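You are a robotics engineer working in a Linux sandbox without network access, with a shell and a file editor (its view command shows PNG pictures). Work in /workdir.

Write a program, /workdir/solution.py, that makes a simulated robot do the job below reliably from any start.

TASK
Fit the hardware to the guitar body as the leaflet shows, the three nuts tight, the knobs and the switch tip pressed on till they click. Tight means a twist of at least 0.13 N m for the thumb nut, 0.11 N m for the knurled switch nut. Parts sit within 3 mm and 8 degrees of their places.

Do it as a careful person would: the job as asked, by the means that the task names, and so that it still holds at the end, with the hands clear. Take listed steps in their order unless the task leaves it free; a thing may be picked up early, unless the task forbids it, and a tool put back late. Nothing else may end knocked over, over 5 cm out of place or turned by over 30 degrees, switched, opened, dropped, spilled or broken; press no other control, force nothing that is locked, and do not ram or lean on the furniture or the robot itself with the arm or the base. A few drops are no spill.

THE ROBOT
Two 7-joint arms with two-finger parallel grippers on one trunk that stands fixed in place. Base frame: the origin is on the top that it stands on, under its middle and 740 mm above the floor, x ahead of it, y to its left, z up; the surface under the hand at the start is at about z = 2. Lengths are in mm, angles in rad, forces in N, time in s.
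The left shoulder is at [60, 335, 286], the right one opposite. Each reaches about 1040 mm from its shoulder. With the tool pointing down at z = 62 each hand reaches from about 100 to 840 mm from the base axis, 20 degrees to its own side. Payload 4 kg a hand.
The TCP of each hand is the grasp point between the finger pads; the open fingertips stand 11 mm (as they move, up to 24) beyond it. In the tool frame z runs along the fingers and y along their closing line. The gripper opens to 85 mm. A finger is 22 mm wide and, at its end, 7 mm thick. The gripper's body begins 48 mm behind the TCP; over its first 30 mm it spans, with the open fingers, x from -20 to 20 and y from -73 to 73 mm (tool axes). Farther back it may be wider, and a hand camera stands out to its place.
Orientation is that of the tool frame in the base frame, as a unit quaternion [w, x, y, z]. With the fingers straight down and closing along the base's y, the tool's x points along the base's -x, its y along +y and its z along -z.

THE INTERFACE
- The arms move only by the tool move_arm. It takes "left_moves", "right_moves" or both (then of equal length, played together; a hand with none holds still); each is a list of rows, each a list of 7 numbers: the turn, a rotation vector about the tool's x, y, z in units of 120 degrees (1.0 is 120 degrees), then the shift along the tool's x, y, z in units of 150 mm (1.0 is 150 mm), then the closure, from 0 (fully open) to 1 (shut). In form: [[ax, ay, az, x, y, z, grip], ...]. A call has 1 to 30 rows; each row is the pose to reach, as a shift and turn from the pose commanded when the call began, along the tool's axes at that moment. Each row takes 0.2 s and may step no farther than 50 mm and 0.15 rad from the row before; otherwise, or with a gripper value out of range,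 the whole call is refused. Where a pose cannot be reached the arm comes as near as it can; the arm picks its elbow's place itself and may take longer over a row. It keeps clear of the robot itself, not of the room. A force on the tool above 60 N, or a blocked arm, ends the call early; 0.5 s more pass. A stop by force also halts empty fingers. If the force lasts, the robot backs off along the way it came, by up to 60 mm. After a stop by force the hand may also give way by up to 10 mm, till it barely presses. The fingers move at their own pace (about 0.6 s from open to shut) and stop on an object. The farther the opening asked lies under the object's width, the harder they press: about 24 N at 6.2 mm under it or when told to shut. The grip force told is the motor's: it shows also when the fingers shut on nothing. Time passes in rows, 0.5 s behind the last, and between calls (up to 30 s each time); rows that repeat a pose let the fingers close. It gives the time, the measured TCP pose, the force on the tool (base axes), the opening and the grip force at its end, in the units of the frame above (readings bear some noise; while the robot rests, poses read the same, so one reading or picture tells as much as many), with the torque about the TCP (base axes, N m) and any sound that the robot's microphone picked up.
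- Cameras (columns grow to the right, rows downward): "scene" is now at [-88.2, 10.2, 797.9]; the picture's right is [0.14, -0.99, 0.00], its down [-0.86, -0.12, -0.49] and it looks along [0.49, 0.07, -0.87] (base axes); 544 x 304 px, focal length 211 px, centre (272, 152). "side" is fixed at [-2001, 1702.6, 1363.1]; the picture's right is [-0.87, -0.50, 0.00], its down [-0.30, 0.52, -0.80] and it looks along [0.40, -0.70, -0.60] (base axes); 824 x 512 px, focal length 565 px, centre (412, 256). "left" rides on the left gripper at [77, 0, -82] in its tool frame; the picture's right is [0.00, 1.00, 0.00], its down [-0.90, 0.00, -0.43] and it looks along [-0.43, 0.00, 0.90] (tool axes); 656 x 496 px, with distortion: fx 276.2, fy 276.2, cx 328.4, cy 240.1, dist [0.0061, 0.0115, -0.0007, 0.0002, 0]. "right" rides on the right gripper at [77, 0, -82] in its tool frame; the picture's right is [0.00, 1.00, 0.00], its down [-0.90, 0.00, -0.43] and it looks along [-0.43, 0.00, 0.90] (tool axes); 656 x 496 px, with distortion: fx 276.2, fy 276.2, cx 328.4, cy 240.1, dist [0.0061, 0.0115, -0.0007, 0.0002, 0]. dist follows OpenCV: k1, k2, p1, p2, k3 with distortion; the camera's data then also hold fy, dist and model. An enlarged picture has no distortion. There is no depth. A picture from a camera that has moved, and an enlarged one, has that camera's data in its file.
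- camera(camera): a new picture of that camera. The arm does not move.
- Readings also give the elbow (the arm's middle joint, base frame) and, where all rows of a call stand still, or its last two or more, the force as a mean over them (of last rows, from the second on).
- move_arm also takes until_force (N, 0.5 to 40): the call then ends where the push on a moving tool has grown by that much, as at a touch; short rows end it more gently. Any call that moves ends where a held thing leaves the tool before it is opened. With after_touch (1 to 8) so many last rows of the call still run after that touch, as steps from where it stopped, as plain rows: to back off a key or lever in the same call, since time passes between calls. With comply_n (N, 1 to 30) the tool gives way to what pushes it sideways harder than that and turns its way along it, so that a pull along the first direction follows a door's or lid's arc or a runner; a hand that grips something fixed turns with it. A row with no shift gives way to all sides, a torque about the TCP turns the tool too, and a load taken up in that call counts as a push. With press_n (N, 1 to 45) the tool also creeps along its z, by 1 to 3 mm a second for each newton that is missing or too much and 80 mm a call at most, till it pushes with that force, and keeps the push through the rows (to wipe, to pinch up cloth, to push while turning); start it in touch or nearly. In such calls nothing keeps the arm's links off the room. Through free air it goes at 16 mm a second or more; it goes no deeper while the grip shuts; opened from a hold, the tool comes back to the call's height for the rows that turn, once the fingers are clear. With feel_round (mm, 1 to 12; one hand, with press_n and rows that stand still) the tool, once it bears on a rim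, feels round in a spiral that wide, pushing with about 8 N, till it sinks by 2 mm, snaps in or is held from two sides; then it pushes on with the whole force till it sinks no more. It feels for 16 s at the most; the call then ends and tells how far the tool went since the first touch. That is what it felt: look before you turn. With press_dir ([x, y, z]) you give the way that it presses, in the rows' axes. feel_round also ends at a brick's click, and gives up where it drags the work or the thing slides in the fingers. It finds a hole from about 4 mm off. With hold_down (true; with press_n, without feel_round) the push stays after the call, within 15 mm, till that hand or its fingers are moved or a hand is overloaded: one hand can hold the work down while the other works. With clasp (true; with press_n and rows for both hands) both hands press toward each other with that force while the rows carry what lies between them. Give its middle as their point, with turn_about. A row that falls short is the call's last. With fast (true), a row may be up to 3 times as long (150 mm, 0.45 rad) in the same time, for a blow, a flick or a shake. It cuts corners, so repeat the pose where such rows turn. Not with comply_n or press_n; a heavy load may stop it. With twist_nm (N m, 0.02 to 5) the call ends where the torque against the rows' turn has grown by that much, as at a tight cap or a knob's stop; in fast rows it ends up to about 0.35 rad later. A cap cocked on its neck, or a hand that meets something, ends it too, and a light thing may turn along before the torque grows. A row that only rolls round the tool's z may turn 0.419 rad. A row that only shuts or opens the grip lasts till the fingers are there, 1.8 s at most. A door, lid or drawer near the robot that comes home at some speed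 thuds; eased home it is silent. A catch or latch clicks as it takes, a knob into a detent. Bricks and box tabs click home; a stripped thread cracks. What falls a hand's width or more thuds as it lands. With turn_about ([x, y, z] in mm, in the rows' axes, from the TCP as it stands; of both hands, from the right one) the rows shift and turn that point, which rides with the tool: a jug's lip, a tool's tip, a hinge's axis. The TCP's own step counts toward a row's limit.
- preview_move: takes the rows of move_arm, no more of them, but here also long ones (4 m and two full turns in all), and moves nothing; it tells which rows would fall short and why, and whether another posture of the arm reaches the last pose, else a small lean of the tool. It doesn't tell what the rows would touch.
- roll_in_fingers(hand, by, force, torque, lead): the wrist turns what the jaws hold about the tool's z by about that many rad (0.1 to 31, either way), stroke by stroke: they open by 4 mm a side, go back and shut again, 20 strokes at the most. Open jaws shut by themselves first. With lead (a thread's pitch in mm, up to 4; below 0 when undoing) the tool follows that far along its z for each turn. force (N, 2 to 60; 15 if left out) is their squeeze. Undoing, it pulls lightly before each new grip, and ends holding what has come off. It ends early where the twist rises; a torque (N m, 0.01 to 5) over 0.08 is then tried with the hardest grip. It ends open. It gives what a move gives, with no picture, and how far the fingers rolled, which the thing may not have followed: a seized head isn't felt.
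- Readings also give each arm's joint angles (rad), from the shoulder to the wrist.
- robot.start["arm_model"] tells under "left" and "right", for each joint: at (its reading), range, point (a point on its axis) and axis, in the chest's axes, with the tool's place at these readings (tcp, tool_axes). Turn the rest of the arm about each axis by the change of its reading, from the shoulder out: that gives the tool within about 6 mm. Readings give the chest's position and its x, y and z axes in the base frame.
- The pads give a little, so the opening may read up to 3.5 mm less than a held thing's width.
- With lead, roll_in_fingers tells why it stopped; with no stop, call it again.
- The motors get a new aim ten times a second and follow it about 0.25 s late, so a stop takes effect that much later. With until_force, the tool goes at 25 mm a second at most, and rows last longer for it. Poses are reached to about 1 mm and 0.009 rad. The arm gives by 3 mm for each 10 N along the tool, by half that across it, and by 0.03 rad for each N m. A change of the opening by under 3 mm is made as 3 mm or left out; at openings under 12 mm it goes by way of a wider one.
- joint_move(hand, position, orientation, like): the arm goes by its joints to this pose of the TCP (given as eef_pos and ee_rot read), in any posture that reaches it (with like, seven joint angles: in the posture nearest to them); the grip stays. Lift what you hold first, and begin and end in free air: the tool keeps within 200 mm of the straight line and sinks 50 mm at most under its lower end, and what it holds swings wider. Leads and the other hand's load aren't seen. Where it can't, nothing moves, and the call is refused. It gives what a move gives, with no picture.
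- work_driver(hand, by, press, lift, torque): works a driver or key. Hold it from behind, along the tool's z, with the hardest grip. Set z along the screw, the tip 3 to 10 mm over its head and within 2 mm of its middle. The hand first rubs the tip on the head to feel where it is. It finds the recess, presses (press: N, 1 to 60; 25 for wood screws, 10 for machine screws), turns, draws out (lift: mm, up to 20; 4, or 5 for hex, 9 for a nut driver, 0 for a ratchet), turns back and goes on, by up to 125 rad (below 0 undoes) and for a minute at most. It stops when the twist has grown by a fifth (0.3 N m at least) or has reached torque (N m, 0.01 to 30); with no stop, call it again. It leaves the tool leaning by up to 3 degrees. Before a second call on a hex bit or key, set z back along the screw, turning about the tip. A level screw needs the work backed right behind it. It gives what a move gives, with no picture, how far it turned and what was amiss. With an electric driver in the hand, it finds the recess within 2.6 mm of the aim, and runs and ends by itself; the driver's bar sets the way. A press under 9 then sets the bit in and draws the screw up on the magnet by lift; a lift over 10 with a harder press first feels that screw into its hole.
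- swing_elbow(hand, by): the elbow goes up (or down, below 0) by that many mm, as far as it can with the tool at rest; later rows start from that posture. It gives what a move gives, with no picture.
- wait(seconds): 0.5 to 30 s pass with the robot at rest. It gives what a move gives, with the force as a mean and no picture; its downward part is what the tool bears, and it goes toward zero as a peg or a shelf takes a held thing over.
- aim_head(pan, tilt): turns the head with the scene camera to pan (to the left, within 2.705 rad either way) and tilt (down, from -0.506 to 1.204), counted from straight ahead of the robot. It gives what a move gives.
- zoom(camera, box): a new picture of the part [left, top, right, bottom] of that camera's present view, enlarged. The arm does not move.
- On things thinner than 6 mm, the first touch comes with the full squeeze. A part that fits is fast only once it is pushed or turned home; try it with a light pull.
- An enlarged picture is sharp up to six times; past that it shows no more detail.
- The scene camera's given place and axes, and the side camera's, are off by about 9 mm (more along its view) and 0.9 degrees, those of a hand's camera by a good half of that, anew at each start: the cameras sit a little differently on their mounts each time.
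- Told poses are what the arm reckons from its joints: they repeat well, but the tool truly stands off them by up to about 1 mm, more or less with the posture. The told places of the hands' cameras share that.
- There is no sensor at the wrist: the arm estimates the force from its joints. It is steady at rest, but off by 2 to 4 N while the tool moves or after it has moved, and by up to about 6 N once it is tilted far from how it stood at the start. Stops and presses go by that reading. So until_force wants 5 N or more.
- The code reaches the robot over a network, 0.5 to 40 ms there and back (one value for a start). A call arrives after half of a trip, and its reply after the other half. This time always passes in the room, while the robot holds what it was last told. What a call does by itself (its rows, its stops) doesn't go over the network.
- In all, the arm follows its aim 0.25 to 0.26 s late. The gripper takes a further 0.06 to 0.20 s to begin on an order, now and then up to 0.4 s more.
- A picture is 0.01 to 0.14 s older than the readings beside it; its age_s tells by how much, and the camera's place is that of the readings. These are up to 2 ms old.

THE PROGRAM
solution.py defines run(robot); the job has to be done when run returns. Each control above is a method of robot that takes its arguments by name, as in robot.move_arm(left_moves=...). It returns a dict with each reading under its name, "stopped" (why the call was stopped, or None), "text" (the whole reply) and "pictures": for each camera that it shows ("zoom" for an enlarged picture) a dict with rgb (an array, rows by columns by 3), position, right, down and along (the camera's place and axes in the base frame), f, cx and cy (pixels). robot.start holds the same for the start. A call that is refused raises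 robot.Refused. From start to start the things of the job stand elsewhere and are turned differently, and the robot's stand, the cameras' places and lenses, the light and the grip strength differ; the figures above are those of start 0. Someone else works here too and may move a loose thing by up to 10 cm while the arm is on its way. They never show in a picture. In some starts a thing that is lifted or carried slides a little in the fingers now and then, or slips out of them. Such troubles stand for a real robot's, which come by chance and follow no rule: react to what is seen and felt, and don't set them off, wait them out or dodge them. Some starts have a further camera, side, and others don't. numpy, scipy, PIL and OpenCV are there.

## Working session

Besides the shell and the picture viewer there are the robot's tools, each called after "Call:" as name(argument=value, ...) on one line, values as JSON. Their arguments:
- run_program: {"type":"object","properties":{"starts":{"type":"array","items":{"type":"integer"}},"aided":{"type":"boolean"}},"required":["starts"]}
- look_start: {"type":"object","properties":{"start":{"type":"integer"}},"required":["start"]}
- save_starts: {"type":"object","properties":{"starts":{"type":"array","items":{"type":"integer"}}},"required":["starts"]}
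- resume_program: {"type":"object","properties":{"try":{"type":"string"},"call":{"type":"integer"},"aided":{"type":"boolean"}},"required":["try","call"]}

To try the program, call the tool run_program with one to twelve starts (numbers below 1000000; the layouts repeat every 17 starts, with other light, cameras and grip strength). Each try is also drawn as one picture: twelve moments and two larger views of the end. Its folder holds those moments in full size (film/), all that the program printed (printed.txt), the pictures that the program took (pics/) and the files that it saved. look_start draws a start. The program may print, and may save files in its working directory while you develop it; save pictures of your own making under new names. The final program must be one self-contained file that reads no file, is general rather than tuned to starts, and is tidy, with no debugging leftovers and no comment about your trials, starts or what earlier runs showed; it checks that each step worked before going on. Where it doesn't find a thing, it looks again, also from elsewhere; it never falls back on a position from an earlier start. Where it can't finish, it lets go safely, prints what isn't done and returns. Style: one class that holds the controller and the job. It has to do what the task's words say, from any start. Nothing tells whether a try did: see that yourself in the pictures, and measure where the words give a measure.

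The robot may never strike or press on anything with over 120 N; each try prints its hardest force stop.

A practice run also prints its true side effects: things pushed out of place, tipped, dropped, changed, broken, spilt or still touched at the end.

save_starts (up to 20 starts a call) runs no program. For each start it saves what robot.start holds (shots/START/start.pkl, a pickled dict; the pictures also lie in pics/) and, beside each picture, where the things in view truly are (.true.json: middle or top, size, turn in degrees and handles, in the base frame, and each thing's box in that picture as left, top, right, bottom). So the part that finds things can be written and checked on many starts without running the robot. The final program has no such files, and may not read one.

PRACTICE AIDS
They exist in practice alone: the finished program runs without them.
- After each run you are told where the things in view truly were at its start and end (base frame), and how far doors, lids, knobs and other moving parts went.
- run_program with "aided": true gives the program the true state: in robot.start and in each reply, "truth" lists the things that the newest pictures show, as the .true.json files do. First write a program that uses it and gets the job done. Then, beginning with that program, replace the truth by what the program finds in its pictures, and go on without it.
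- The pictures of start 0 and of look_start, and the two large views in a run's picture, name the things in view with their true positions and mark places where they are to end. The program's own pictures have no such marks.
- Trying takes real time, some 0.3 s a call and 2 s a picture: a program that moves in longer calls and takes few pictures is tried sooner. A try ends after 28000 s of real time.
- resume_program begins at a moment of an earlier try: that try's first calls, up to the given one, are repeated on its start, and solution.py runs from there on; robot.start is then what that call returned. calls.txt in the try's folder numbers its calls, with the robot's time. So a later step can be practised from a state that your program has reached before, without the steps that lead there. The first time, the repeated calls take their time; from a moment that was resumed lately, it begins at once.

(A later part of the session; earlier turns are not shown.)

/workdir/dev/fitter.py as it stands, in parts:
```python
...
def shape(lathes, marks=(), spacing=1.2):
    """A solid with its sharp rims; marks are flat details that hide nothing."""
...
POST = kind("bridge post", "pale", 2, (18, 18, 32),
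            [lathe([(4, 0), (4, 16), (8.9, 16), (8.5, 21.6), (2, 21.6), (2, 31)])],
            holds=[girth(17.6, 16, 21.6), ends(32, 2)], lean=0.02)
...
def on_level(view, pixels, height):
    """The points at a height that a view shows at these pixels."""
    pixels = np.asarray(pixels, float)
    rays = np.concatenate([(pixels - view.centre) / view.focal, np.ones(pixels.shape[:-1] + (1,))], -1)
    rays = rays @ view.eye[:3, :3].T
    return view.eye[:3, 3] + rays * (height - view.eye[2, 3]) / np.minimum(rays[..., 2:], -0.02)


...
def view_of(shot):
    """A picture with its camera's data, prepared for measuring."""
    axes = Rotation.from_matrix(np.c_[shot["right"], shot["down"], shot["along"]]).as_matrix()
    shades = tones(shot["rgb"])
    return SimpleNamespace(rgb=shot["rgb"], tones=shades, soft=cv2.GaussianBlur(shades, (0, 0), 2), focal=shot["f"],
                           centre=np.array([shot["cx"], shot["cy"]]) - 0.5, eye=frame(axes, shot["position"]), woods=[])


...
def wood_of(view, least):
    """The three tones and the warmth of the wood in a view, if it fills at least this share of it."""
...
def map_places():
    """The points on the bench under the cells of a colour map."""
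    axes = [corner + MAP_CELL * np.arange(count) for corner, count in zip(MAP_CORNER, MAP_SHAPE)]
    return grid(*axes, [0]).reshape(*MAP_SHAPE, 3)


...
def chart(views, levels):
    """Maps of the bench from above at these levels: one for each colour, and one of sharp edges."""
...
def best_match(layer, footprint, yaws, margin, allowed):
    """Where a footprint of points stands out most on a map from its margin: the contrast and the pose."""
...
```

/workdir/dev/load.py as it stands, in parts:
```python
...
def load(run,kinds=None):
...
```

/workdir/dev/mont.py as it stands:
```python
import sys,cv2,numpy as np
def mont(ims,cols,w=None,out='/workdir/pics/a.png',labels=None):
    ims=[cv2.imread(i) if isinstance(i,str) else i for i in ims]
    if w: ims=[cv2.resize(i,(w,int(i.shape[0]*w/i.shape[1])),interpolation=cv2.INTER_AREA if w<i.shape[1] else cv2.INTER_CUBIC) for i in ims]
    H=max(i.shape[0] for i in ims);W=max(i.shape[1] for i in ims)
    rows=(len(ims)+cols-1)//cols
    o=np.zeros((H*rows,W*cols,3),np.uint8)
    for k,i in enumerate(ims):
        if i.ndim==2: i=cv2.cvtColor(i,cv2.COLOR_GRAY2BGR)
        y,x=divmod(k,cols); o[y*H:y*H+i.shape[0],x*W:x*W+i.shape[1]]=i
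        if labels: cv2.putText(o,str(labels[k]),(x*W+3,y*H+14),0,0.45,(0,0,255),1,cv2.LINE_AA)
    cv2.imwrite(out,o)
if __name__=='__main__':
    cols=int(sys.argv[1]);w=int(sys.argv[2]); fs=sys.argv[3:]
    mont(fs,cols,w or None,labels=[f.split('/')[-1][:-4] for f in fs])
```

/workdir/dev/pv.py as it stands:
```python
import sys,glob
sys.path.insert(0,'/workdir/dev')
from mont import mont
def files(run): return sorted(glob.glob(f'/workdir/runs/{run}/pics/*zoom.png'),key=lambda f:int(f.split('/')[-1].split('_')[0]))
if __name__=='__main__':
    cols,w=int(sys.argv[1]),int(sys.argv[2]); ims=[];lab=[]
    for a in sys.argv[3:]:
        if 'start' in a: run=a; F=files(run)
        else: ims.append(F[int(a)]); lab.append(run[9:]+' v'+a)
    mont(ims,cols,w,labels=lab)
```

View /workdir/runs/037_start514/film.png

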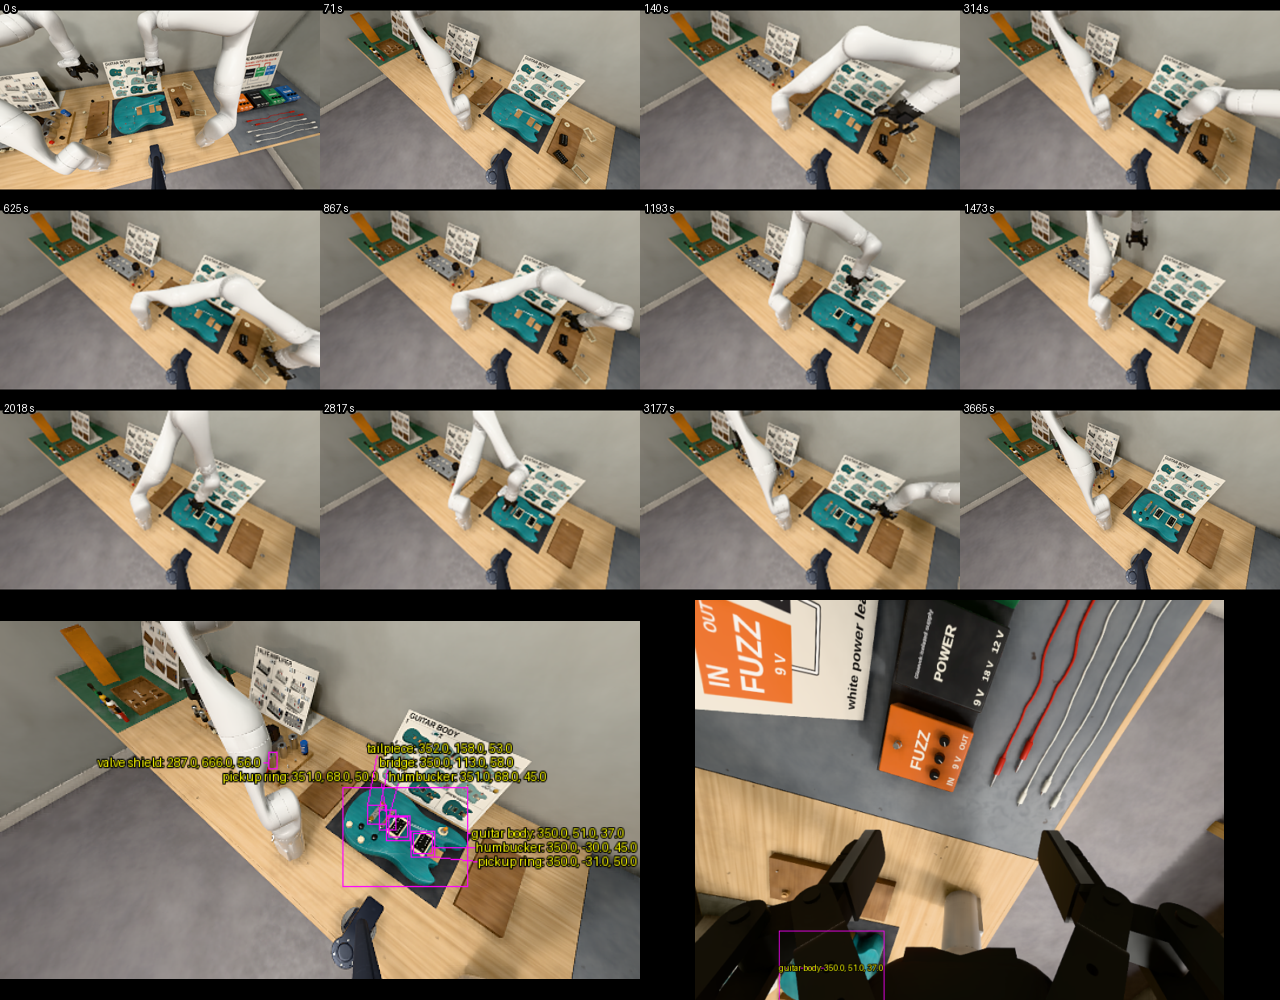

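```bash
cd /workdir/runs; awk '$2>1500 && $2<2950' 037_start514/calls.txt | grep -E "zoom|camera|roll" | awk '{printf "%s:%s:%s ", $1,$2,$4}' ; echo; ls 037_start514/pics | grep png | sed -n '1,400p' | tr '\n' ' '
```

```text
600:1501.6:zoom 603:1505.9:zoom 606:1510.0:zoom 609:1514.7:zoom 612:1519.0:zoom 615:1523.6:zoom 620:1540.7:zoom 623:1546.2:zoom 628:1559.0:zoom 631:1562.5:zoom 634:1571.2:zoom 637:1575.2:zoom 640:1579.4:zoom 643:1588.0:zoom 646:1591.8:zoom 649:1594.8:zoom 652:1603.1:zoom 655:1607.3:zoom 658:1610.7:zoom 661:1618.9:zoom 664:1622.8:zoom 667:1625.9:zoom 670:1632.3:zoom 673:1637.2:zoom 676:1640.2:zoom 679:1656.3:zoom 687:1668.5:zoom 690:1671.5:zoom 693:1674.4:zoom 701:1687.1:zoom 704:1690.9:zoom 707:1698.2:zoom 715:1713.5:zoom 718:1717.4:zoom 721:1722.9:zoom 724:1732.6:zoom 727:1736.5:zoom 730:1741.0:zoom 733:1744.1:zoom 736:1748.4:zoom 739:1752.2:zoom 742:1755.9:zoom 750:1770.9:zoom 753:1774.0:zoom 761:1803.5:zoom 769:1817.4:zoom 772:1820.5:zoom 775:1827.2:zoom 783:1840.3:zoom 786:1843.3:zoom 789:1846.6:zoom 792:1849.7:zoom 795:1863.0:zoom 798:1873.2:zoom 801:1876.2:zoom 804:1879.0:zoom 807:1882.0:zoom 810:1887.3:zoom 818:1898.9:zoom 821:1901.9:zoom 824:1905.0:zoom 832:1919.1:zoom 835:1922.0:zoom 838:1925.5:zoom 841:1928.5:zoom 844:1937.3:zoom 847:1946.4:zoom 850:1949.4:zoom 853:1952.2:zoom 856:1955.4:zoom 865:1987.8:zoom 873:2000.3:zoom 876:2003.3:zoom 879:2010.8:zoom 887:2024.8:zoom 890:2029.0:zoom 893:2033.5:zoom 896:2037.3:zoom 899:2049.4:zoom 902:2060.6:zoom 905:2064.4:zoom 908:2067.4:zoom 911:2070.6:zoom 919:2098.8:zoom 927:2110.8:zoom 930:2113.9:zoom 934:2123.1:zoom 942:2136.5:zoom 945:2140.1:zoom 948:2144.5:zoom 951:2148.1:zoom 954:2160.7:zoom 957:2171.2:zoom 960:2174.8:zoom 963:2177.6:zoom 966:2180.7:zoom 975:2214.5:zoom 983:2226.4:zoom 986:2229.4:zoom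 989:2237.4:zoom 997:2251.6:zoom 1000:2255.4:zoom 1003:2259.1:zoom 1006:2262.7:zoom 1009:2274.1:zoom 1012:2284.6:zoom 1015:2288.5:zoom 1018:2291.5:zoom 1021:2295.1:zoom 1031:2327.4:zoom 1039:2339.2:zoom 1042:2342.1:zoom 1045:2345.4:zoom 1053:2358.9:zoom 1056:2362.5:zoom 1059:2371.7:zoom 1067:2385.6:zoom 1070:2388.6:zoom 1073:2393.0:zoom 1078:2469.8:roll_in_fingers 1079:2540.6:roll_in_fingers 1080:2582.8:roll_in_fingers 1085:2591.7:zoom 1088:2594.8:zoom 1092:2617.0:roll_in_fingers 1097:2623.4:zoom 1100:2626.6:zoom 1107:2650.6:zoom 1115:2665.2:zoom 1118:2668.2:zoom 1121:2672.1:zoom 1126:2747.2:roll_in_fingers 1127:2817.4:roll_in_fingers 1128:2855.1:roll_in_fingers 1133:2861.5:zoom 1136:2864.6:zoom 1141:2881.7:zoom 1154:2906.1:zoom 1157:2910.2:zoom 1160:2916.9:zoom 1168:2931.3:zoom 1171:2934.2:zoom 1174:2937.6:zoom 
000_left.png 000_right.png 000_scene.png 000_side.png 017_zoom.png 018_zoom.png 019_zoom.png 021_zoom.png 030_zoom.png 031_zoom.png 032_zoom.png 034_zoom.png 043_scene.png 045_scene.png 047_scene.png 055_zoom.png 062_zoom.png 067_zoom.png 075_zoom.png 079_zoom.png 082_zoom.png 086_zoom.png 096_zoom.png 1006_zoom.png 1009_zoom.png 1012_zoom.png 1015_zoom.png 1018_zoom.png 101_zoom.png 1021_zoom.png 1024_zoom.png 1027_zoom.png 1030_zoom.png 1039_zoom.png 1047_zoom.png 1050_zoom.png 1054_zoom.png 1062_zoom.png 1065_zoom.png 1068_zoom.png 1071_zoom.png 1074_zoom.png 1077_zoom.png 1080_zoom.png 1083_zoom.png 1086_zoom.png 1096_zoom.png 1104_zoom.png 1107_zoom.png 1110_zoom.png 1119_zoom.png 111_zoom.png 1122_zoom.png 1125_zoom.png 1133_zoom.png 1136_zoom.png 1139_zoom.png 1152_zoom.png 1155_zoom.png 115_zoom.png 1164_zoom.png 1167_zoom.png 1174_zoom.png 1182_zoom.png 1185_zoom.png 1188_zoom.png 1202_zoom.png 1205_zoom.png 120_zoom.png 1210_zoom.png 1223_zoom.png 1226_zoom.png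 1229_zoom.png 1237_zoom.png 1240_zoom.png 1243_zoom.png 124_zoom.png 1256_zoom.png 1259_zoom.png 1274_zoom.png 1277_zoom.png 127_zoom.png 1280_zoom.png 1283_zoom.png 1296_zoom.png 1299_zoom.png 1302_zoom.png 1307_zoom.png 1315_zoom.png 1318_zoom.png 1321_zoom.png 1334_zoom.png 1337_zoom.png 133_zoom.png 1347_zoom.png 1356_zoom.png 1359_zoom.png 1362_zoom.png 1375_zoom.png 1378_zoom.png 137_zoom.png 1383_zoom.png 1391_zoom.png 1394_zoom.png 1397_zoom.png 1415_zoom.png 1418_zoom.png 141_zoom.png 1423_zoom.png 1433_zoom.png 1436_zoom.png 1439_zoom.png 144_zoom.png 1452_zoom.png 1455_zoom.png 1463_zoom.png 1471_zoom.png 1474_zoom.png 1477_zoom.png 147_zoom.png 1489_zoom.png 1492_zoom.png 151_zoom.png 154_zoom.png 158_zoom.png 162_zoom.png 165_zoom.png 169_zoom.png 172_zoom.png 175_zoom.png 179_zoom.png 186_zoom.png 189_zoom.png 193_zoom.png 196_zoom.png 199_zoom.png 206_zoom.png 212_zoom.png 216_zoom.png 219_zoom.png 223_zoom.png 227_zoom.png 230_zoom.png 234_zoom.png 237_zoom.png 241_zoom.png 244_zoom.png 247_zoom.png 250_zoom.png 254_zoom.png 259_zoom.png 263_zoom.png 266_zoom.png 269_zoom.png 272_zoom.png 275_zoom.png 279_zoom.png 282_zoom.png 285_zoom.png 290_zoom.png 294_zoom.png 298_zoom.png 301_zoom.png 304_zoom.png 307_zoom.png 311_zoom.png 314_zoom.png 317_zoom.png 321_zoom.png 324_zoom.png 327_zoom.png 330_zoom.png 333_zoom.png 336_zoom.png 339_zoom.png 343_zoom.png 347_zoom.png 350_zoom.png 353_zoom.png 356_zoom.png 360_zoom.png 369_zoom.png 372_zoom.png 379_zoom.png 382_zoom.png 385_zoom.png 388_zoom.png 392_zoom.png 395_zoom.png 399_zoom.png 407_zoom.png 410_zoom.png 413_zoom.png 426_zoom.png 429_zoom.png 432_zoom.png 441_zoom.png 444_zoom.png 447_zoom.png 455_zoom.png 458_zoom.png 469_zoom.png 477_zoom.png 480_zoom.png 483_zoom.png 491_zoom.png 494_zoom.png 505_zoom.png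 513_zoom.png 516_zoom.png 519_zoom.png 527_zoom.png 530_zoom.png 537_zoom.png 546_zoom.png 549_zoom.png 552_zoom.png 560_zoom.png 563_zoom.png 568_zoom.png 577_zoom.png 580_zoom.png 583_zoom.png 591_zoom.png 594_zoom.png 598_zoom.png 601_zoom.png 604_zoom.png 610_zoom.png 613_zoom.png 616_zoom.png 619_zoom.png 622_zoom.png 625_zoom.png 628_zoom.png 631_zoom.png 634_zoom.png 640_zoom.png 648_zoom.png 651_zoom.png 654_zoom.png 657_zoom.png 660_zoom.png 663_zoom.png 666_zoom.png 669_zoom.png 672_zoom.png 677_zoom.png 680_zoom.png 686_zoom.png 689_zoom.png 692_zoom.png 695_zoom.png 698_zoom.png 701_zoom.png 704_zoom.png 707_zoom.png 710_zoom.png 713_zoom.png 716_zoom.png 719_zoom.png 722_zoom.png 725_zoom.png 728_zoom.png 732_zoom.png 735_zoom.png 738_zoom.png 746_zoom.png 749_zoom.png 752_zoom.png 760_zoom.png 763_zoom.png 766_zoom.png 774_zoom.png 777_zoom.png 780_zoom.png 784_zoom.png 787_zoom.png 790_zoom.png 793_zoom.png 796_zoom.png 799_zoom.png 802_zoom.png 810_zoom.png 813_zoom.png 821_zoom.png 830_zoom.png 833_zoom.png 836_zoom.png 844_zoom.png 847_zoom.png 850_zoom.png 853_zoom.png 856_zoom.png 859_zoom.png 862_zoom.png 865_zoom.png 868_zoom.png 871_zoom.png 879_zoom.png 882_zoom.png 885_zoom.png 894_zoom.png 897_zoom.png 900_zoom.png 903_zoom.png 906_zoom.png 909_zoom.png 912_zoom.png 915_zoom.png 918_zoom.png 927_zoom.png 935_zoom.png 938_zoom.png 941_zoom.png 950_zoom.png 953_zoom.png 956_zoom.png 959_zoom.png 962_zoom.png 965_zoom.png 968_zoom.png 971_zoom.png 974_zoom.png 982_zoom.png 990_zoom.png 993_zoom.png 997_zoom.png 
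```

```bash
cd /workdir/dev; python3 - <<'E'
from pv import files
F=files('037_start514'); print(len(F))
calls=[l.split() for l in open('/workdir/runs/037_start514/calls.txt')]
z=[c for c in calls if c[3]=='zoom']
print(len(z))
print(' '.join(f"{i}:{c[0]}:{float(c[1]):.0f}" for i,c in enumerate(z) if 1150<float(c[1])<1900))
E
python3 pv.py 8 200 037_start514 $(seq 128 175); grep -o "cpu[0-9]\+" /workdir/runs/027_start406/log.txt | tail -1
```

```text
321
321
109:431:1153 110:439:1166 111:442:1169 112:452:1203 113:460:1219 114:463:1222 115:466:1229 116:474:1242 117:477:1245 118:483:1266 119:492:1279 120:495:1282 121:498:1286 122:506:1298 123:509:1301 124:514:1319 125:522:1336 126:525:1339 127:528:1344 128:536:1360 129:539:1364 130:543:1375 131:546:1382 132:549:1389 133:554:1408 134:557:1411 135:560:1419 136:563:1424 137:566:1428 138:569:1438 139:572:1442 140:575:1445 141:578:1453 142:584:1466 143:591:1489 144:594:1493 145:597:1498 146:600:1502 147:603:1506 148:606:1510 149:609:1515 150:612:1519 151:615:1524 152:620:1541 153:623:1546 154:628:1559 155:631:1562 156:634:1571 157:637:1575 158:640:1579 159:643:1588 160:646:1592 161:649:1595 162:652:1603 163:655:1607 164:658:1611 165:661:1619 166:664:1623 167:667:1626 168:670:1632 169:673:1637 170:676:1640 171:679:1656 172:687:1668 173:690:1672 174:693:1674 175:701:1687 176:704:1691 177:707:1698 178:715:1714 179:718:1717 180:721:1723 181:724:1733 182:727:1736 183:730:1741 184:733:1744 185:736:1748 186:739:1752 187:742:1756 188:750:1771 189:753:1774 190:761:1804 191:769:1817 192:772:1820 193:775:1827 194:783:1840 195:786:1843 196:789:1847 197:792:1850 198:795:1863 199:798:1873 200:801:1876 201:804:1879 202:807:1882 203:810:1887 204:818:1899
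cpu144
```

View /workdir/pics/a.png

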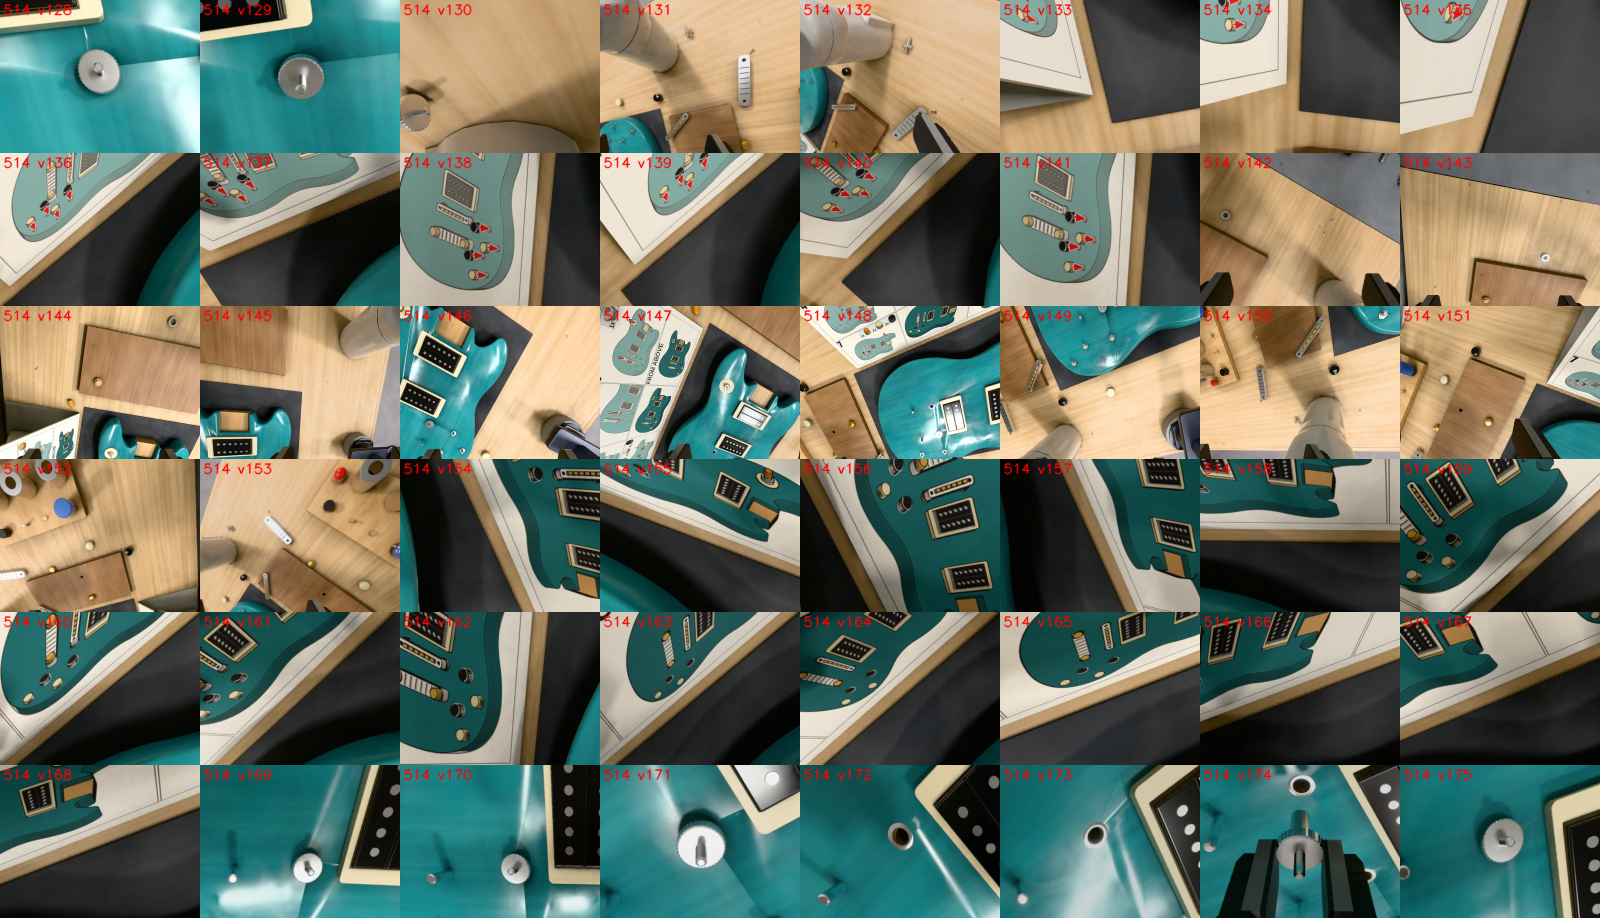

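```bash
cd /workdir/dev; cat src/29a_colours.py src/50_views.py src/30_init.py; python3 - <<'E'
from pv import files
F=files('037_start514'); print(F[131]); print(open(F[131][:-3]+'json').read())
E
cat lv.py | head -30
```

```text
def disc(radius):
    return cv2.getStructuringElement(cv2.MORPH_ELLIPSE, (2 * int(radius) + 1,) * 2)


def warmth_of(view):
    levels = cv2.GaussianBlur(view.rgb + np.float32(5), (0, 0), 0.9)
    return np.log(levels[..., 0] / levels[..., 1])


def wood_of(view, least):
    """The three tones and the warmth of the wood in a view, if it fills at least this share of it."""
    light, red, yellow = np.moveaxis(view.tones, -1, 0)
    wooden = (red > 0.08) & (yellow > 0.12) & (yellow < 2.6 * red) & (light > -0.8)
    if wooden.mean() < least:
        return None
    wooden &= yellow > np.percentile(yellow[wooden], 85) - 0.15
    return (*np.median(view.tones[wooden], 0), np.percentile(warmth_of(view)[wooden], 35))


def colours(view):
    """How far each pixel is of each colour, judged against the wood in the view and in its camera's surveys."""
    (light, red, yellow), warmth = np.moveaxis(view.tones, -1, 0), warmth_of(view)
    usual = np.median(view.woods or [PLAIN_WOOD], 0)
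    *wood, warm = wood_of(view, 0.15) or usual
    if view.woods:
        warm = np.clip(warm, usual[3] - 0.03, usual[3] + 0.02)
    teal, dark, grey = ramp(-red, 0.2, 0.4), ramp(wood[0] - light, 0.7, 1.1), ramp(warm - warmth, 0.035, 0.085)
    return {"teal": teal,
            "dark": dark * ramp(-red, -0.75 * wood[1], -0.45 * wood[1]),
            "pale": grey * (1 - dark) * (1 - teal),
            "gold": ramp(np.hypot(yellow - wood[2], np.maximum(red - wood[1], 0)), 0.14, 0.32) * (yellow > wood[2]),
            "brown": ramp(warmth - warm, 0.025, 0.06),
            "paper": grey * ramp(light - wood[0], -0.35, -0.1)}


def islands(view, scale):
    """The pixels on sharp edges, and those of the small things that they enclose; scale is in pixels per mm."""
    slope = np.sqrt(sum((cv2.Sobel(view.tones, -1, *order) ** 2).sum(2) for order in ((1, 0), (0, 1)))) / 8
    sharp = cv2.dilate((slope > 0.03).astype(np.uint8), disc(1))
    _, labels, boxes, _ = cv2.connectedComponentsWithStats(1 - sharp, connectivity=4)
    enclosed = np.hypot(boxes[:, 2], boxes[:, 3]) < 115 * scale
    enclosed[np.r_[labels[0], labels[-1], labels[:, 0], labels[:, -1]]] = False
    enclosed[0] = True
    return sharp, cv2.morphologyEx(enclosed[labels].astype(np.float32), cv2.MORPH_OPEN, disc(4.5 * scale + 1))


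def cells(points, size=1):
    """The rows and columns at these points in a map of the bench with cells of that size."""
    index = np.rint((np.asarray(points)[..., :2] - MAP_CORNER) / size).astype(int)
    return tuple(np.clip(index[..., axis], 0, MAP_EXTENT[axis] // size - 1) for axis in (0, 1))


def heights_over(heights, poses, points):
    """The heights of some points of the tool over a height map, in a row for each of its poses."""
    poses = poses.astype(np.float32)
    placed = np.swapaxes(poses[:, :3, :3] @ points.T.astype(np.float32) + poses[:, :3, 3:], 1, 2)
    return placed[..., 2] - heights[cells(placed)]


def height_over(heights, poses, points):
    """The least of those heights for each pose."""
    chunks = np.array_split(poses, 1 + len(poses) // 500)
    return np.concatenate([heights_over(heights, chunk, points).min(1) for chunk in chunks]).astype(float)


def map_places():
    """The points on the bench under the cells of a colour map."""
    axes = [corner + MAP_CELL * np.arange(count) for corner, count in zip(MAP_CORNER, MAP_SHAPE)]
    return grid(*axes, [0]).reshape(*MAP_SHAPE, 3)


def area(corners, size=1):
    """The cells of a map that lie within a polygon."""
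    mask = np.zeros(np.array(MAP_EXTENT) // size, np.uint8)
    polygon = np.rint(16 * (np.asarray(corners)[:, 1::-1] - MAP_CORNER[::-1]) / size).astype(np.int32)
    return cv2.fillPoly(mask, [polygon], 1, shift=4) > 0


def covered(points, margin):
    """The cells of a colour map that lie within a margin of some points."""
    mask = np.zeros(MAP_SHAPE, bool)
    mask[cells(points, MAP_CELL)] = True
    return grown(mask, margin / MAP_CELL)


def grown(mask, radius):
    return cv2.distanceTransform((~mask).astype(np.uint8), cv2.DIST_L2, 3) <= radius


def chart(views, levels):
    """Maps of the bench from above at these levels: one for each colour, and one of sharp edges."""
    places = map_places() + np.asarray(levels)[..., None] * UP
    maps, total = {}, np.full(MAP_SHAPE, 1e-3, np.float32)
    for view in views:
        size = np.array(view.rgb.shape[1::-1])
        rows, columns = cells(on_level(view, grid([0, size[0]], [0, size[1]]), 0.0), MAP_CELL)
        window = np.s_[rows.min():rows.max() + 1, columns.min():columns.max() + 1]
        pixels, _ = project(view, places[window])
        steep = -unit(places[window] - view.eye[:3, 3])[..., 2]
        weight = ramp(np.minimum(pixels, size - pixels).min(-1), 2, 30) * steep ** 6
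        layers = colours(view)
        layers["sharp"], island = islands(view, view.focal / view.eye[2, 3])
        layers["foreign"] = np.max([layers[name] for name in ("teal", "dark", "pale")], 0)
        for name, layer in layers.items():
            layer = (layer * island if name in PART_COLOURS else layer).astype(np.float32)
            maps.setdefault(name, np.zeros(MAP_SHAPE, np.float32))[window] += weight * sample(layer, pixels)
        total[window] += weight
    return {"seen": total > 0.01, **{name: layer / total for name, layer in maps.items()}}


def best_match(layer, footprint, yaws, margin, allowed):
    """Where a footprint of points stands out most on a map from its margin: the contrast and the pose."""
    half = int((np.linalg.norm(footprint[:, :2], axis=1).max() + margin) / MAP_CELL) + 2
    left, top, width, height = cv2.boundingRect(allowed.astype(np.uint8))
    window = np.s_[max(top - half, 0):top + height + half, max(left - half, 0):left + width + half]
    best = (0.0, None)
    for yaw in yaws if allowed.any() else ():
        inner = np.zeros((2 * half + 1,) * 2, np.uint8)
        inner[tuple(np.rint(footprint[:, :2] @ turn(yaw * UP)[:2, :2].T / MAP_CELL).astype(int).T + half)] = 1
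        inner = cv2.morphologyEx(inner, cv2.MORPH_CLOSE, disc(1))
        outer = cv2.dilate(inner, disc(margin / MAP_CELL)) - cv2.dilate(inner, disc(1))
        contrast = cv2.filter2D(layer[window], -1, inner / inner.sum() - outer / outer.sum()) * allowed[window]
        _, value, _, (column, row) = cv2.minMaxLoc(contrast)
        if value > best[0]:
            place = MAP_CORNER + MAP_CELL * np.array([row + window[0].start, column + window[1].start])
            best = (value, frame(turn(yaw * UP), [*place, 0]))
    return best


    # --------------------------------------------------------------- cameras

    def picture(self, hand, box):
        """An enlarged picture of a box in a hand camera's view; the arm is at rest in free air."""
        view = view_of(self.robot.zoom(camera=hand, box=[float(edge) for edge in box])["pictures"]["zoom"])
        self.aim[hand] = view.tool = view.eye @ np.linalg.inv(CAMERA_MOUNT)
        self.bias[hand] = view.tool[:3, 3] - self.state[hand + "_eef_pos"]
        view.eye, view.hand, view.opening = view.tool @ self.mount[hand], hand, self.opening(hand)
        view.woods = self.woods[hand]
        return view

    def look(self, hand, point, radius):
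        """A picture from where the hand stands, just wide enough for a ball round the point."""
        lens = self.robot.start["pictures"][hand]
        height, width = lens["rgb"].shape[:2]
        x, y, depth = within(self.reading(hand) @ self.mount[hand], point)
        half = np.clip(lens["f"] * radius * np.sqrt(x * x + y * y + depth * depth) / depth ** 2,
                       height / 12, height / 2.1) * np.array([width / height, 1])
        middle = np.clip(lens["f"] * np.array([x, y]) / depth + [lens["cx"], lens["cy"]], half, [width, height] - half)
        return self.picture(hand, [*(middle - half), *(middle + half)])

    def calibrate(self, hand):
        """Finds how a camera sits on its hand, from its pictures of the finger pads."""
        def edges(view, _):
            return pad_edges(view.opening)

        side, fits = 1 if hand == "left" else -1, []
        for bearing, lean in ((0.2, -0.5), (0.7, -0.3), (-0.5, -0.1)):
            self.travel(hand, self.from_polar(hand, [side * bearing, 400, 330, 0, lean, 0]), FULL_OPENING)
            views = [self.picture(hand, box) for box in PAD_BOXES[:-1]]
            self.play(hand, [self.aim[hand]] * 8, 30)
            views.append(self.picture(hand, PAD_BOXES[-1]))
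            for view in views:
                view.eye = CAMERA_MOUNT
            across = np.arange(-13, 13.1, 0.7)
            poses = search(views, frame(origin=np.arange(-15, 15.1, 1.5)[:, None] * CAMERA_MOUNT[:3, 2]),
                           grid(across, across, [0]) @ CAMERA_MOUNT[:3, :3].T, edges, np.zeros(3), 1.0)
            for pose in poses[:2]:
                pose = fit(views, pose, edges, np.zeros(3), [9, 9, 9, 0.012, 0.012, 0.012],
                           [1.5, 1, 0.7, 0.5, 0.35, 0.25, 0.2, 0.15])
                fits.append((np.divide(*edge_support(views, pose, edges, 0.15)), pose))
            share, pose = max(fits, key=lambda pair: pair[0])
            if share > 0.62:
                break
        self.mount[hand] = np.linalg.inv(pose) @ CAMERA_MOUNT
        self.set_fingers(hand, FULL_OPENING)

    def viewpoint(self, hand, point, distance, wish, taken):
        """The cost and the pose of the tool for seeing a point from near a direction, and from none taken before."""
        outward = unit((point - self.shoulder[hand]) * [1, 1, 0])
        roll, lean, sway = grid(np.arange(18) * np.pi / 9, np.arange(-0.6, 0.91, 0.15), [-0.3, 0, 0.3]).T
        tilt = -lean[:, None] * np.cross(UP, outward) + sway[:, None] * outward
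        axes = np.array([self.aim[hand][:3, :3], *(turn(tilt) @ turn(roll[:, None] * UP) @ TOOL_DOWN)])
        lines = unit(SIGHT_LINES[:3] if self.held[hand] else SIGHT_LINES)
        attitude, line, spare = grid(range(len(axes)), range(len(lines)), [0, 50, 120]).astype(int).T
        effort = np.linalg.norm(rotvec(axes @ axes[0].T), axis=1)[attitude]
        directions = -(axes[attitude] @ lines[line, :, None])[..., 0]
        eyes = point + (distance + spare)[:, None] * directions
        poses = frame(axes[attitude], eyes - axes[attitude] @ CAMERA_MOUNT[:3, 3])
        cost = self.strain(hand, poses) + 8 * angle_between(directions, unit(wish)) ** 2 + spare / 50
        cost += tilt_of(poses) ** 2 + (1.5 if self.held[hand] else 0.5) * effort
        cost += 0.3 * self.setbacks * self.random.random(len(axes))[attitude]
        for direction in taken:
            cost += 40 * np.maximum(0, 0.55 - angle_between(directions, direction)) ** 2
        order = np.argsort(cost)[:np.isfinite(cost).sum()]
        for first in range(0, len(order), 300):
            some = order[first:first + 300]
            sight = point + 12 * UP + np.arange(30, distance, 10)[:, None, None] * directions[some]
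            some = some[(sight[..., 2] > self.wide[cells(sight)]).all(0) | (first > 2000)]
            some = some[height_over(self.wide, poses[some], self.outline(hand, FULL_OPENING)) > 18]
            if len(some):
                return cost[some[0]], poses[some[0]]
        return np.inf, None

    def views_of(self, point, radius, distance, wishes, hands=HANDS):
        """Pictures of a ball round the point, one from near each direction, by the hand that is better placed."""
        if len(hands) > 1:
            hands = sorted(hands, key=lambda hand: self.viewpoint(hand, point, distance, np.mean(wishes, 0), [])[0]
                           + 0.7 * self.parked[hand])
        views, taken = [], []
        for hand, _ in product(hands, range(len(wishes) + 2)):
            pose = self.viewpoint(hand, point, distance, wishes[len(views)], taken)[1]
            if pose is not None:
                taken.append(unit((pose @ CAMERA_MOUNT)[:3, 3] - point))
                if self.fly(hand, pose, None if self.held[hand] else FULL_OPENING):
                    views.append(self.look(hand, point, radius))
            if len(views) == len(wishes):
                break
        return views

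    def stereo(self, point, radius, hands=HANDS):
        """Two close-ups of a ball round the point."""
        aside = self.aim[hands[0]][:3, 1] if self.held[hands[0]] else np.array([0.0, 1.0, 0.0])
        views = self.views_of(point, radius, 185, [UP + 0.3 * aside, UP - 0.3 * aside], hands)
        if len(views) < 2:
            raise RuntimeError("no hand can look at the place")
        return views

class GuitarFitter:
    """The controller of the two arms and the job that they do.

    A step that goes wrong raises RuntimeError, and is then begun again from what the cameras show.
    """

    def __init__(self, robot):
        self.robot = robot
        self.state = robot.start
        self.random = np.random.default_rng(0)
        chest = np.array(robot.start["chest position"])
        axes = {hand: np.array(robot.start["arm_model"][hand]["point"]) for hand in HANDS}
        self.shoulder = {hand: chest + [*axes[hand][0, :2], axes[hand][1, 2]] for hand in HANDS}
        self.bias = {hand: np.zeros(3) for hand in HANDS}
        self.aim = {hand: self.reading(hand) for hand in HANDS}
        self.mount = dict.fromkeys(HANDS, CAMERA_MOUNT)
        self.closure = dict.fromkeys(HANDS, 0.0)
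        self.held = dict.fromkeys(HANDS)
        self.parked = dict.fromkeys(HANDS, False)
        self.unreached = {hand: [] for hand in HANDS}
        self.woods = {hand: [] for hand in HANDS}

        self.places = map_places()
        self.column_distance = np.min([self.distances(foot) for foot in (*self.shoulder.values(), HEAD_POLE)], 0)
        self.body = self.leaflet = self.station = self.last_seen = self.placed = None
        self.boards, self.loose, self.done, self.unsure, self.bumps, self.doubted = [], [], [], [], [], []
        self.work_area = self.marked = np.zeros(MAP_SHAPE, bool)
        self.clutter = np.select([self.places[..., 0] > 720, self.places[..., 0] > 450], [2000, 280], 120)
        self.setbacks, self.detours, self.survey_due, self.clicked = 0, 0, PATIENCE, False
        self.draw_heights()

/workdir/runs/037_start514/pics/601_zoom.png
{"position": [200.3, 444.8, 329.0], "right": [0.2431, 0.8704, -0.4283], "down": [0.97, -0.222, 0.0995], "along": [-0.0086, -0.4396, -0.8982], "f": 415.1, "cx": 193.7, "cy": 355.9, "age_s": 0.113}
from load import *
from pv import files
def lv(run,*idx):
    L=pickle.load(open(f'/workdir/runs/{run}/log.pkl','rb')); F=files(run); out=[]
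    for i in idx:
        v=SimpleNamespace(**[d for d in L['views'] if d['index']==i][0]); v.rgb=cv2.imread(F[i])[...,::-1].copy()
        v.tones=tones(v.rgb); v.soft=cv2.GaussianBlur(v.tones,(0,0),2); v.mount=L["mount"][v.hand]; v.woods=[]; out.append(v)
    return out,L
def draw(v,pose,edges,col=(0,0,255),im=None):
    im=v.rgb[...,::-1].copy() if im is None else im
    for u in trace(v,pose,edges)[1]: cv2.circle(im,tuple((u*16).astype(int)),14,col,-1,cv2.LINE_AA,4)
    return im
def P(o,z,yaw):
    z=unit(np.array(z,float)); a=np.radians(yaw); x=np.array([np.cos(a),np.sin(a),0]); x[2]=-(x@z)/z[2]; x=unit(x)
    return frame(np.c_[x,np.cross(z,x),z],o)
KN={k.name:k for k in KINDS}
```

```bash
cd /workdir/dev; python3 pv.py 3 530 037_start514 131 132 150 153 133 154
```

```text
(no output)
```

View /workdir/pics/a.png

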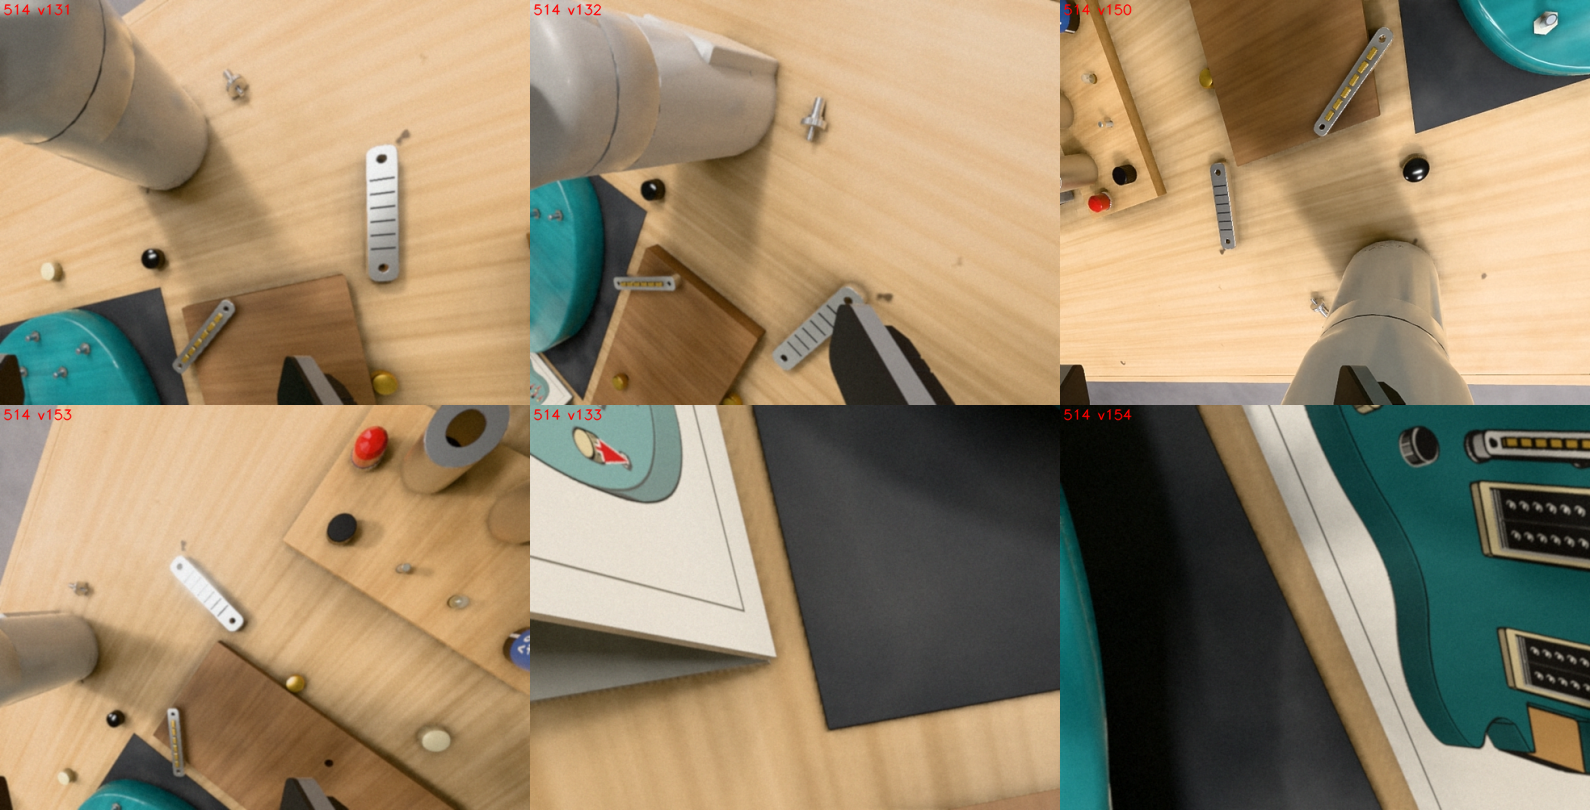

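```bash
cd /workdir/dev; export OMP_NUM_THREADS=1 OPENBLAS_NUM_THREADS=1; cat load.py; grep -n "def view_of" -A14 src/*.py | cut -d- -f3- ; cat > t514.py <<'E'
from load import *
from pv import files
import json
F=files('037_start514')
def V(i):
    d=json.load(open(F[i][:-3]+'json')); d['rgb']=cv2.imread(F[i])[...,::-1].copy(); v=view_of(d); v.woods=[]; v.hand='left'; return v
vs={i:V(i) for i in [130,131,132,*range(142,154)]}
s=656/530
for i,(u,w) in ((131,(235,84)),(132,(815-530,120)),(153,(80,588-405)),(150,(1318-1060,303))):
    print(i,vs[i].rgb.shape,on_level(vs[i],np.array([[u*vs[i].rgb.shape[1]/530,w*vs[i].rgb.shape[1]/530]]),6.0))
print(on_level(vs[130],np.array([[328,248.]]),6.0))
woods=[w for w in (wood_of(vs[i],0.4) for i in range(142,154)) if w]
for v in vs.values(): v.woods=woods
ims=[]
for idx in ([131,132],range(142,154)):
    m=chart([vs[i] for i in idx],9.0)
    layer=m['pale']+0.3*m['dark']+0.3*m['gold']
    ims.append(np.clip(np.dstack([m['dark'],m['pale'],m['gold']])[120:500,400:1000]*255,0,255).astype(np.uint8))
    P=map_places(); allowed=(np.hypot(P[...,0]-40,P[...,1]-410)<30)
    print(best_match(layer,POST.skin,[0],8,allowed))
cv2.imwrite('/workdir/pics/a.png',cv2.resize(np.vstack(ims),None,fx=1.5,fy=1.5))
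E
python3 t514.py
```

```text
import sys,glob,pickle,cv2,numpy as np,importlib,time
sys.path.insert(0,'/workdir/dev')
from mont import mont
import fitter
from fitter import *
np.set_printoptions(precision=2, suppress=True, linewidth=200)
def load(run,kinds=None):
    log,truth=pickle.load(open(f'/workdir/runs/{run}/log.pkl','rb'))
    fs=sorted(glob.glob(f'/workdir/runs/{run}/pics/*zoom.png'),key=lambda f:int(f.split('/')[-1].split('_')[0]))
    out=[]
    for tag,i,d in log:
        if kinds and tag[0] not in kinds: continue
        v=SimpleNamespace(**d); v.tag=tag; v.rgb=cv2.imread(fs[i])[...,::-1].copy(); v.eye=v.tool@CAMERA_MOUNT; out.append(v)
    return out,truth
src/28_edges.py:23:def view_of(shot):
    """A picture with its camera's data, prepared for measuring."""
    axes = Rotation.from_matrix(np.c_[shot["right"], shot["down"], shot["along"]]).as_matrix()
    shades = tones(shot["rgb"])
    return SimpleNamespace(rgb=shot["rgb"], tones=shades, soft=cv2.GaussianBlur(shades, (0, 0), 2), focal=shot["f"],
                           centre=np.array([shot["cx"], shot["cy"]]) - 0.5, eye=frame(axes, shot["position"]), woods=[])


def sample(image, pixels):
    pixels = np.asarray(pixels, np.float32)
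    values = cv2.remap(image, pixels.reshape(len(pixels), -1, 2), None, cv2.INTER_LINEAR,
                       borderMode=cv2.BORDER_REPLICATE)
    return values.reshape(pixels.shape[:-1] + image.shape[2:])


131 (502, 656, 3) [[ 35.97 414.2    6.  ]]
132 (502, 656, 3) [[ 37.76 410.03   6.  ]]
153 (502, 656, 3) [[ 39.61 415.95   6.  ]]
150 (502, 656, 3) [[ 48.54 405.02   6.  ]]
[[ 93.03 421.63   6.  ]]
(0.35332345962524414, array([[  1.,   0.,   0.,  34.],
       [  0.,   1.,   0., 408.],
       [  0.,   0.,   1.,   0.],
       [  0.,   0.,   0.,   1.]]))
(0.1906771957874298, array([[  1.,   0.,   0.,  36.],
       [  0.,   1.,   0., 406.],
       [  0.,   0.,   1.,   0.],
       [  0.,   0.,   0.,   1.]]))
```

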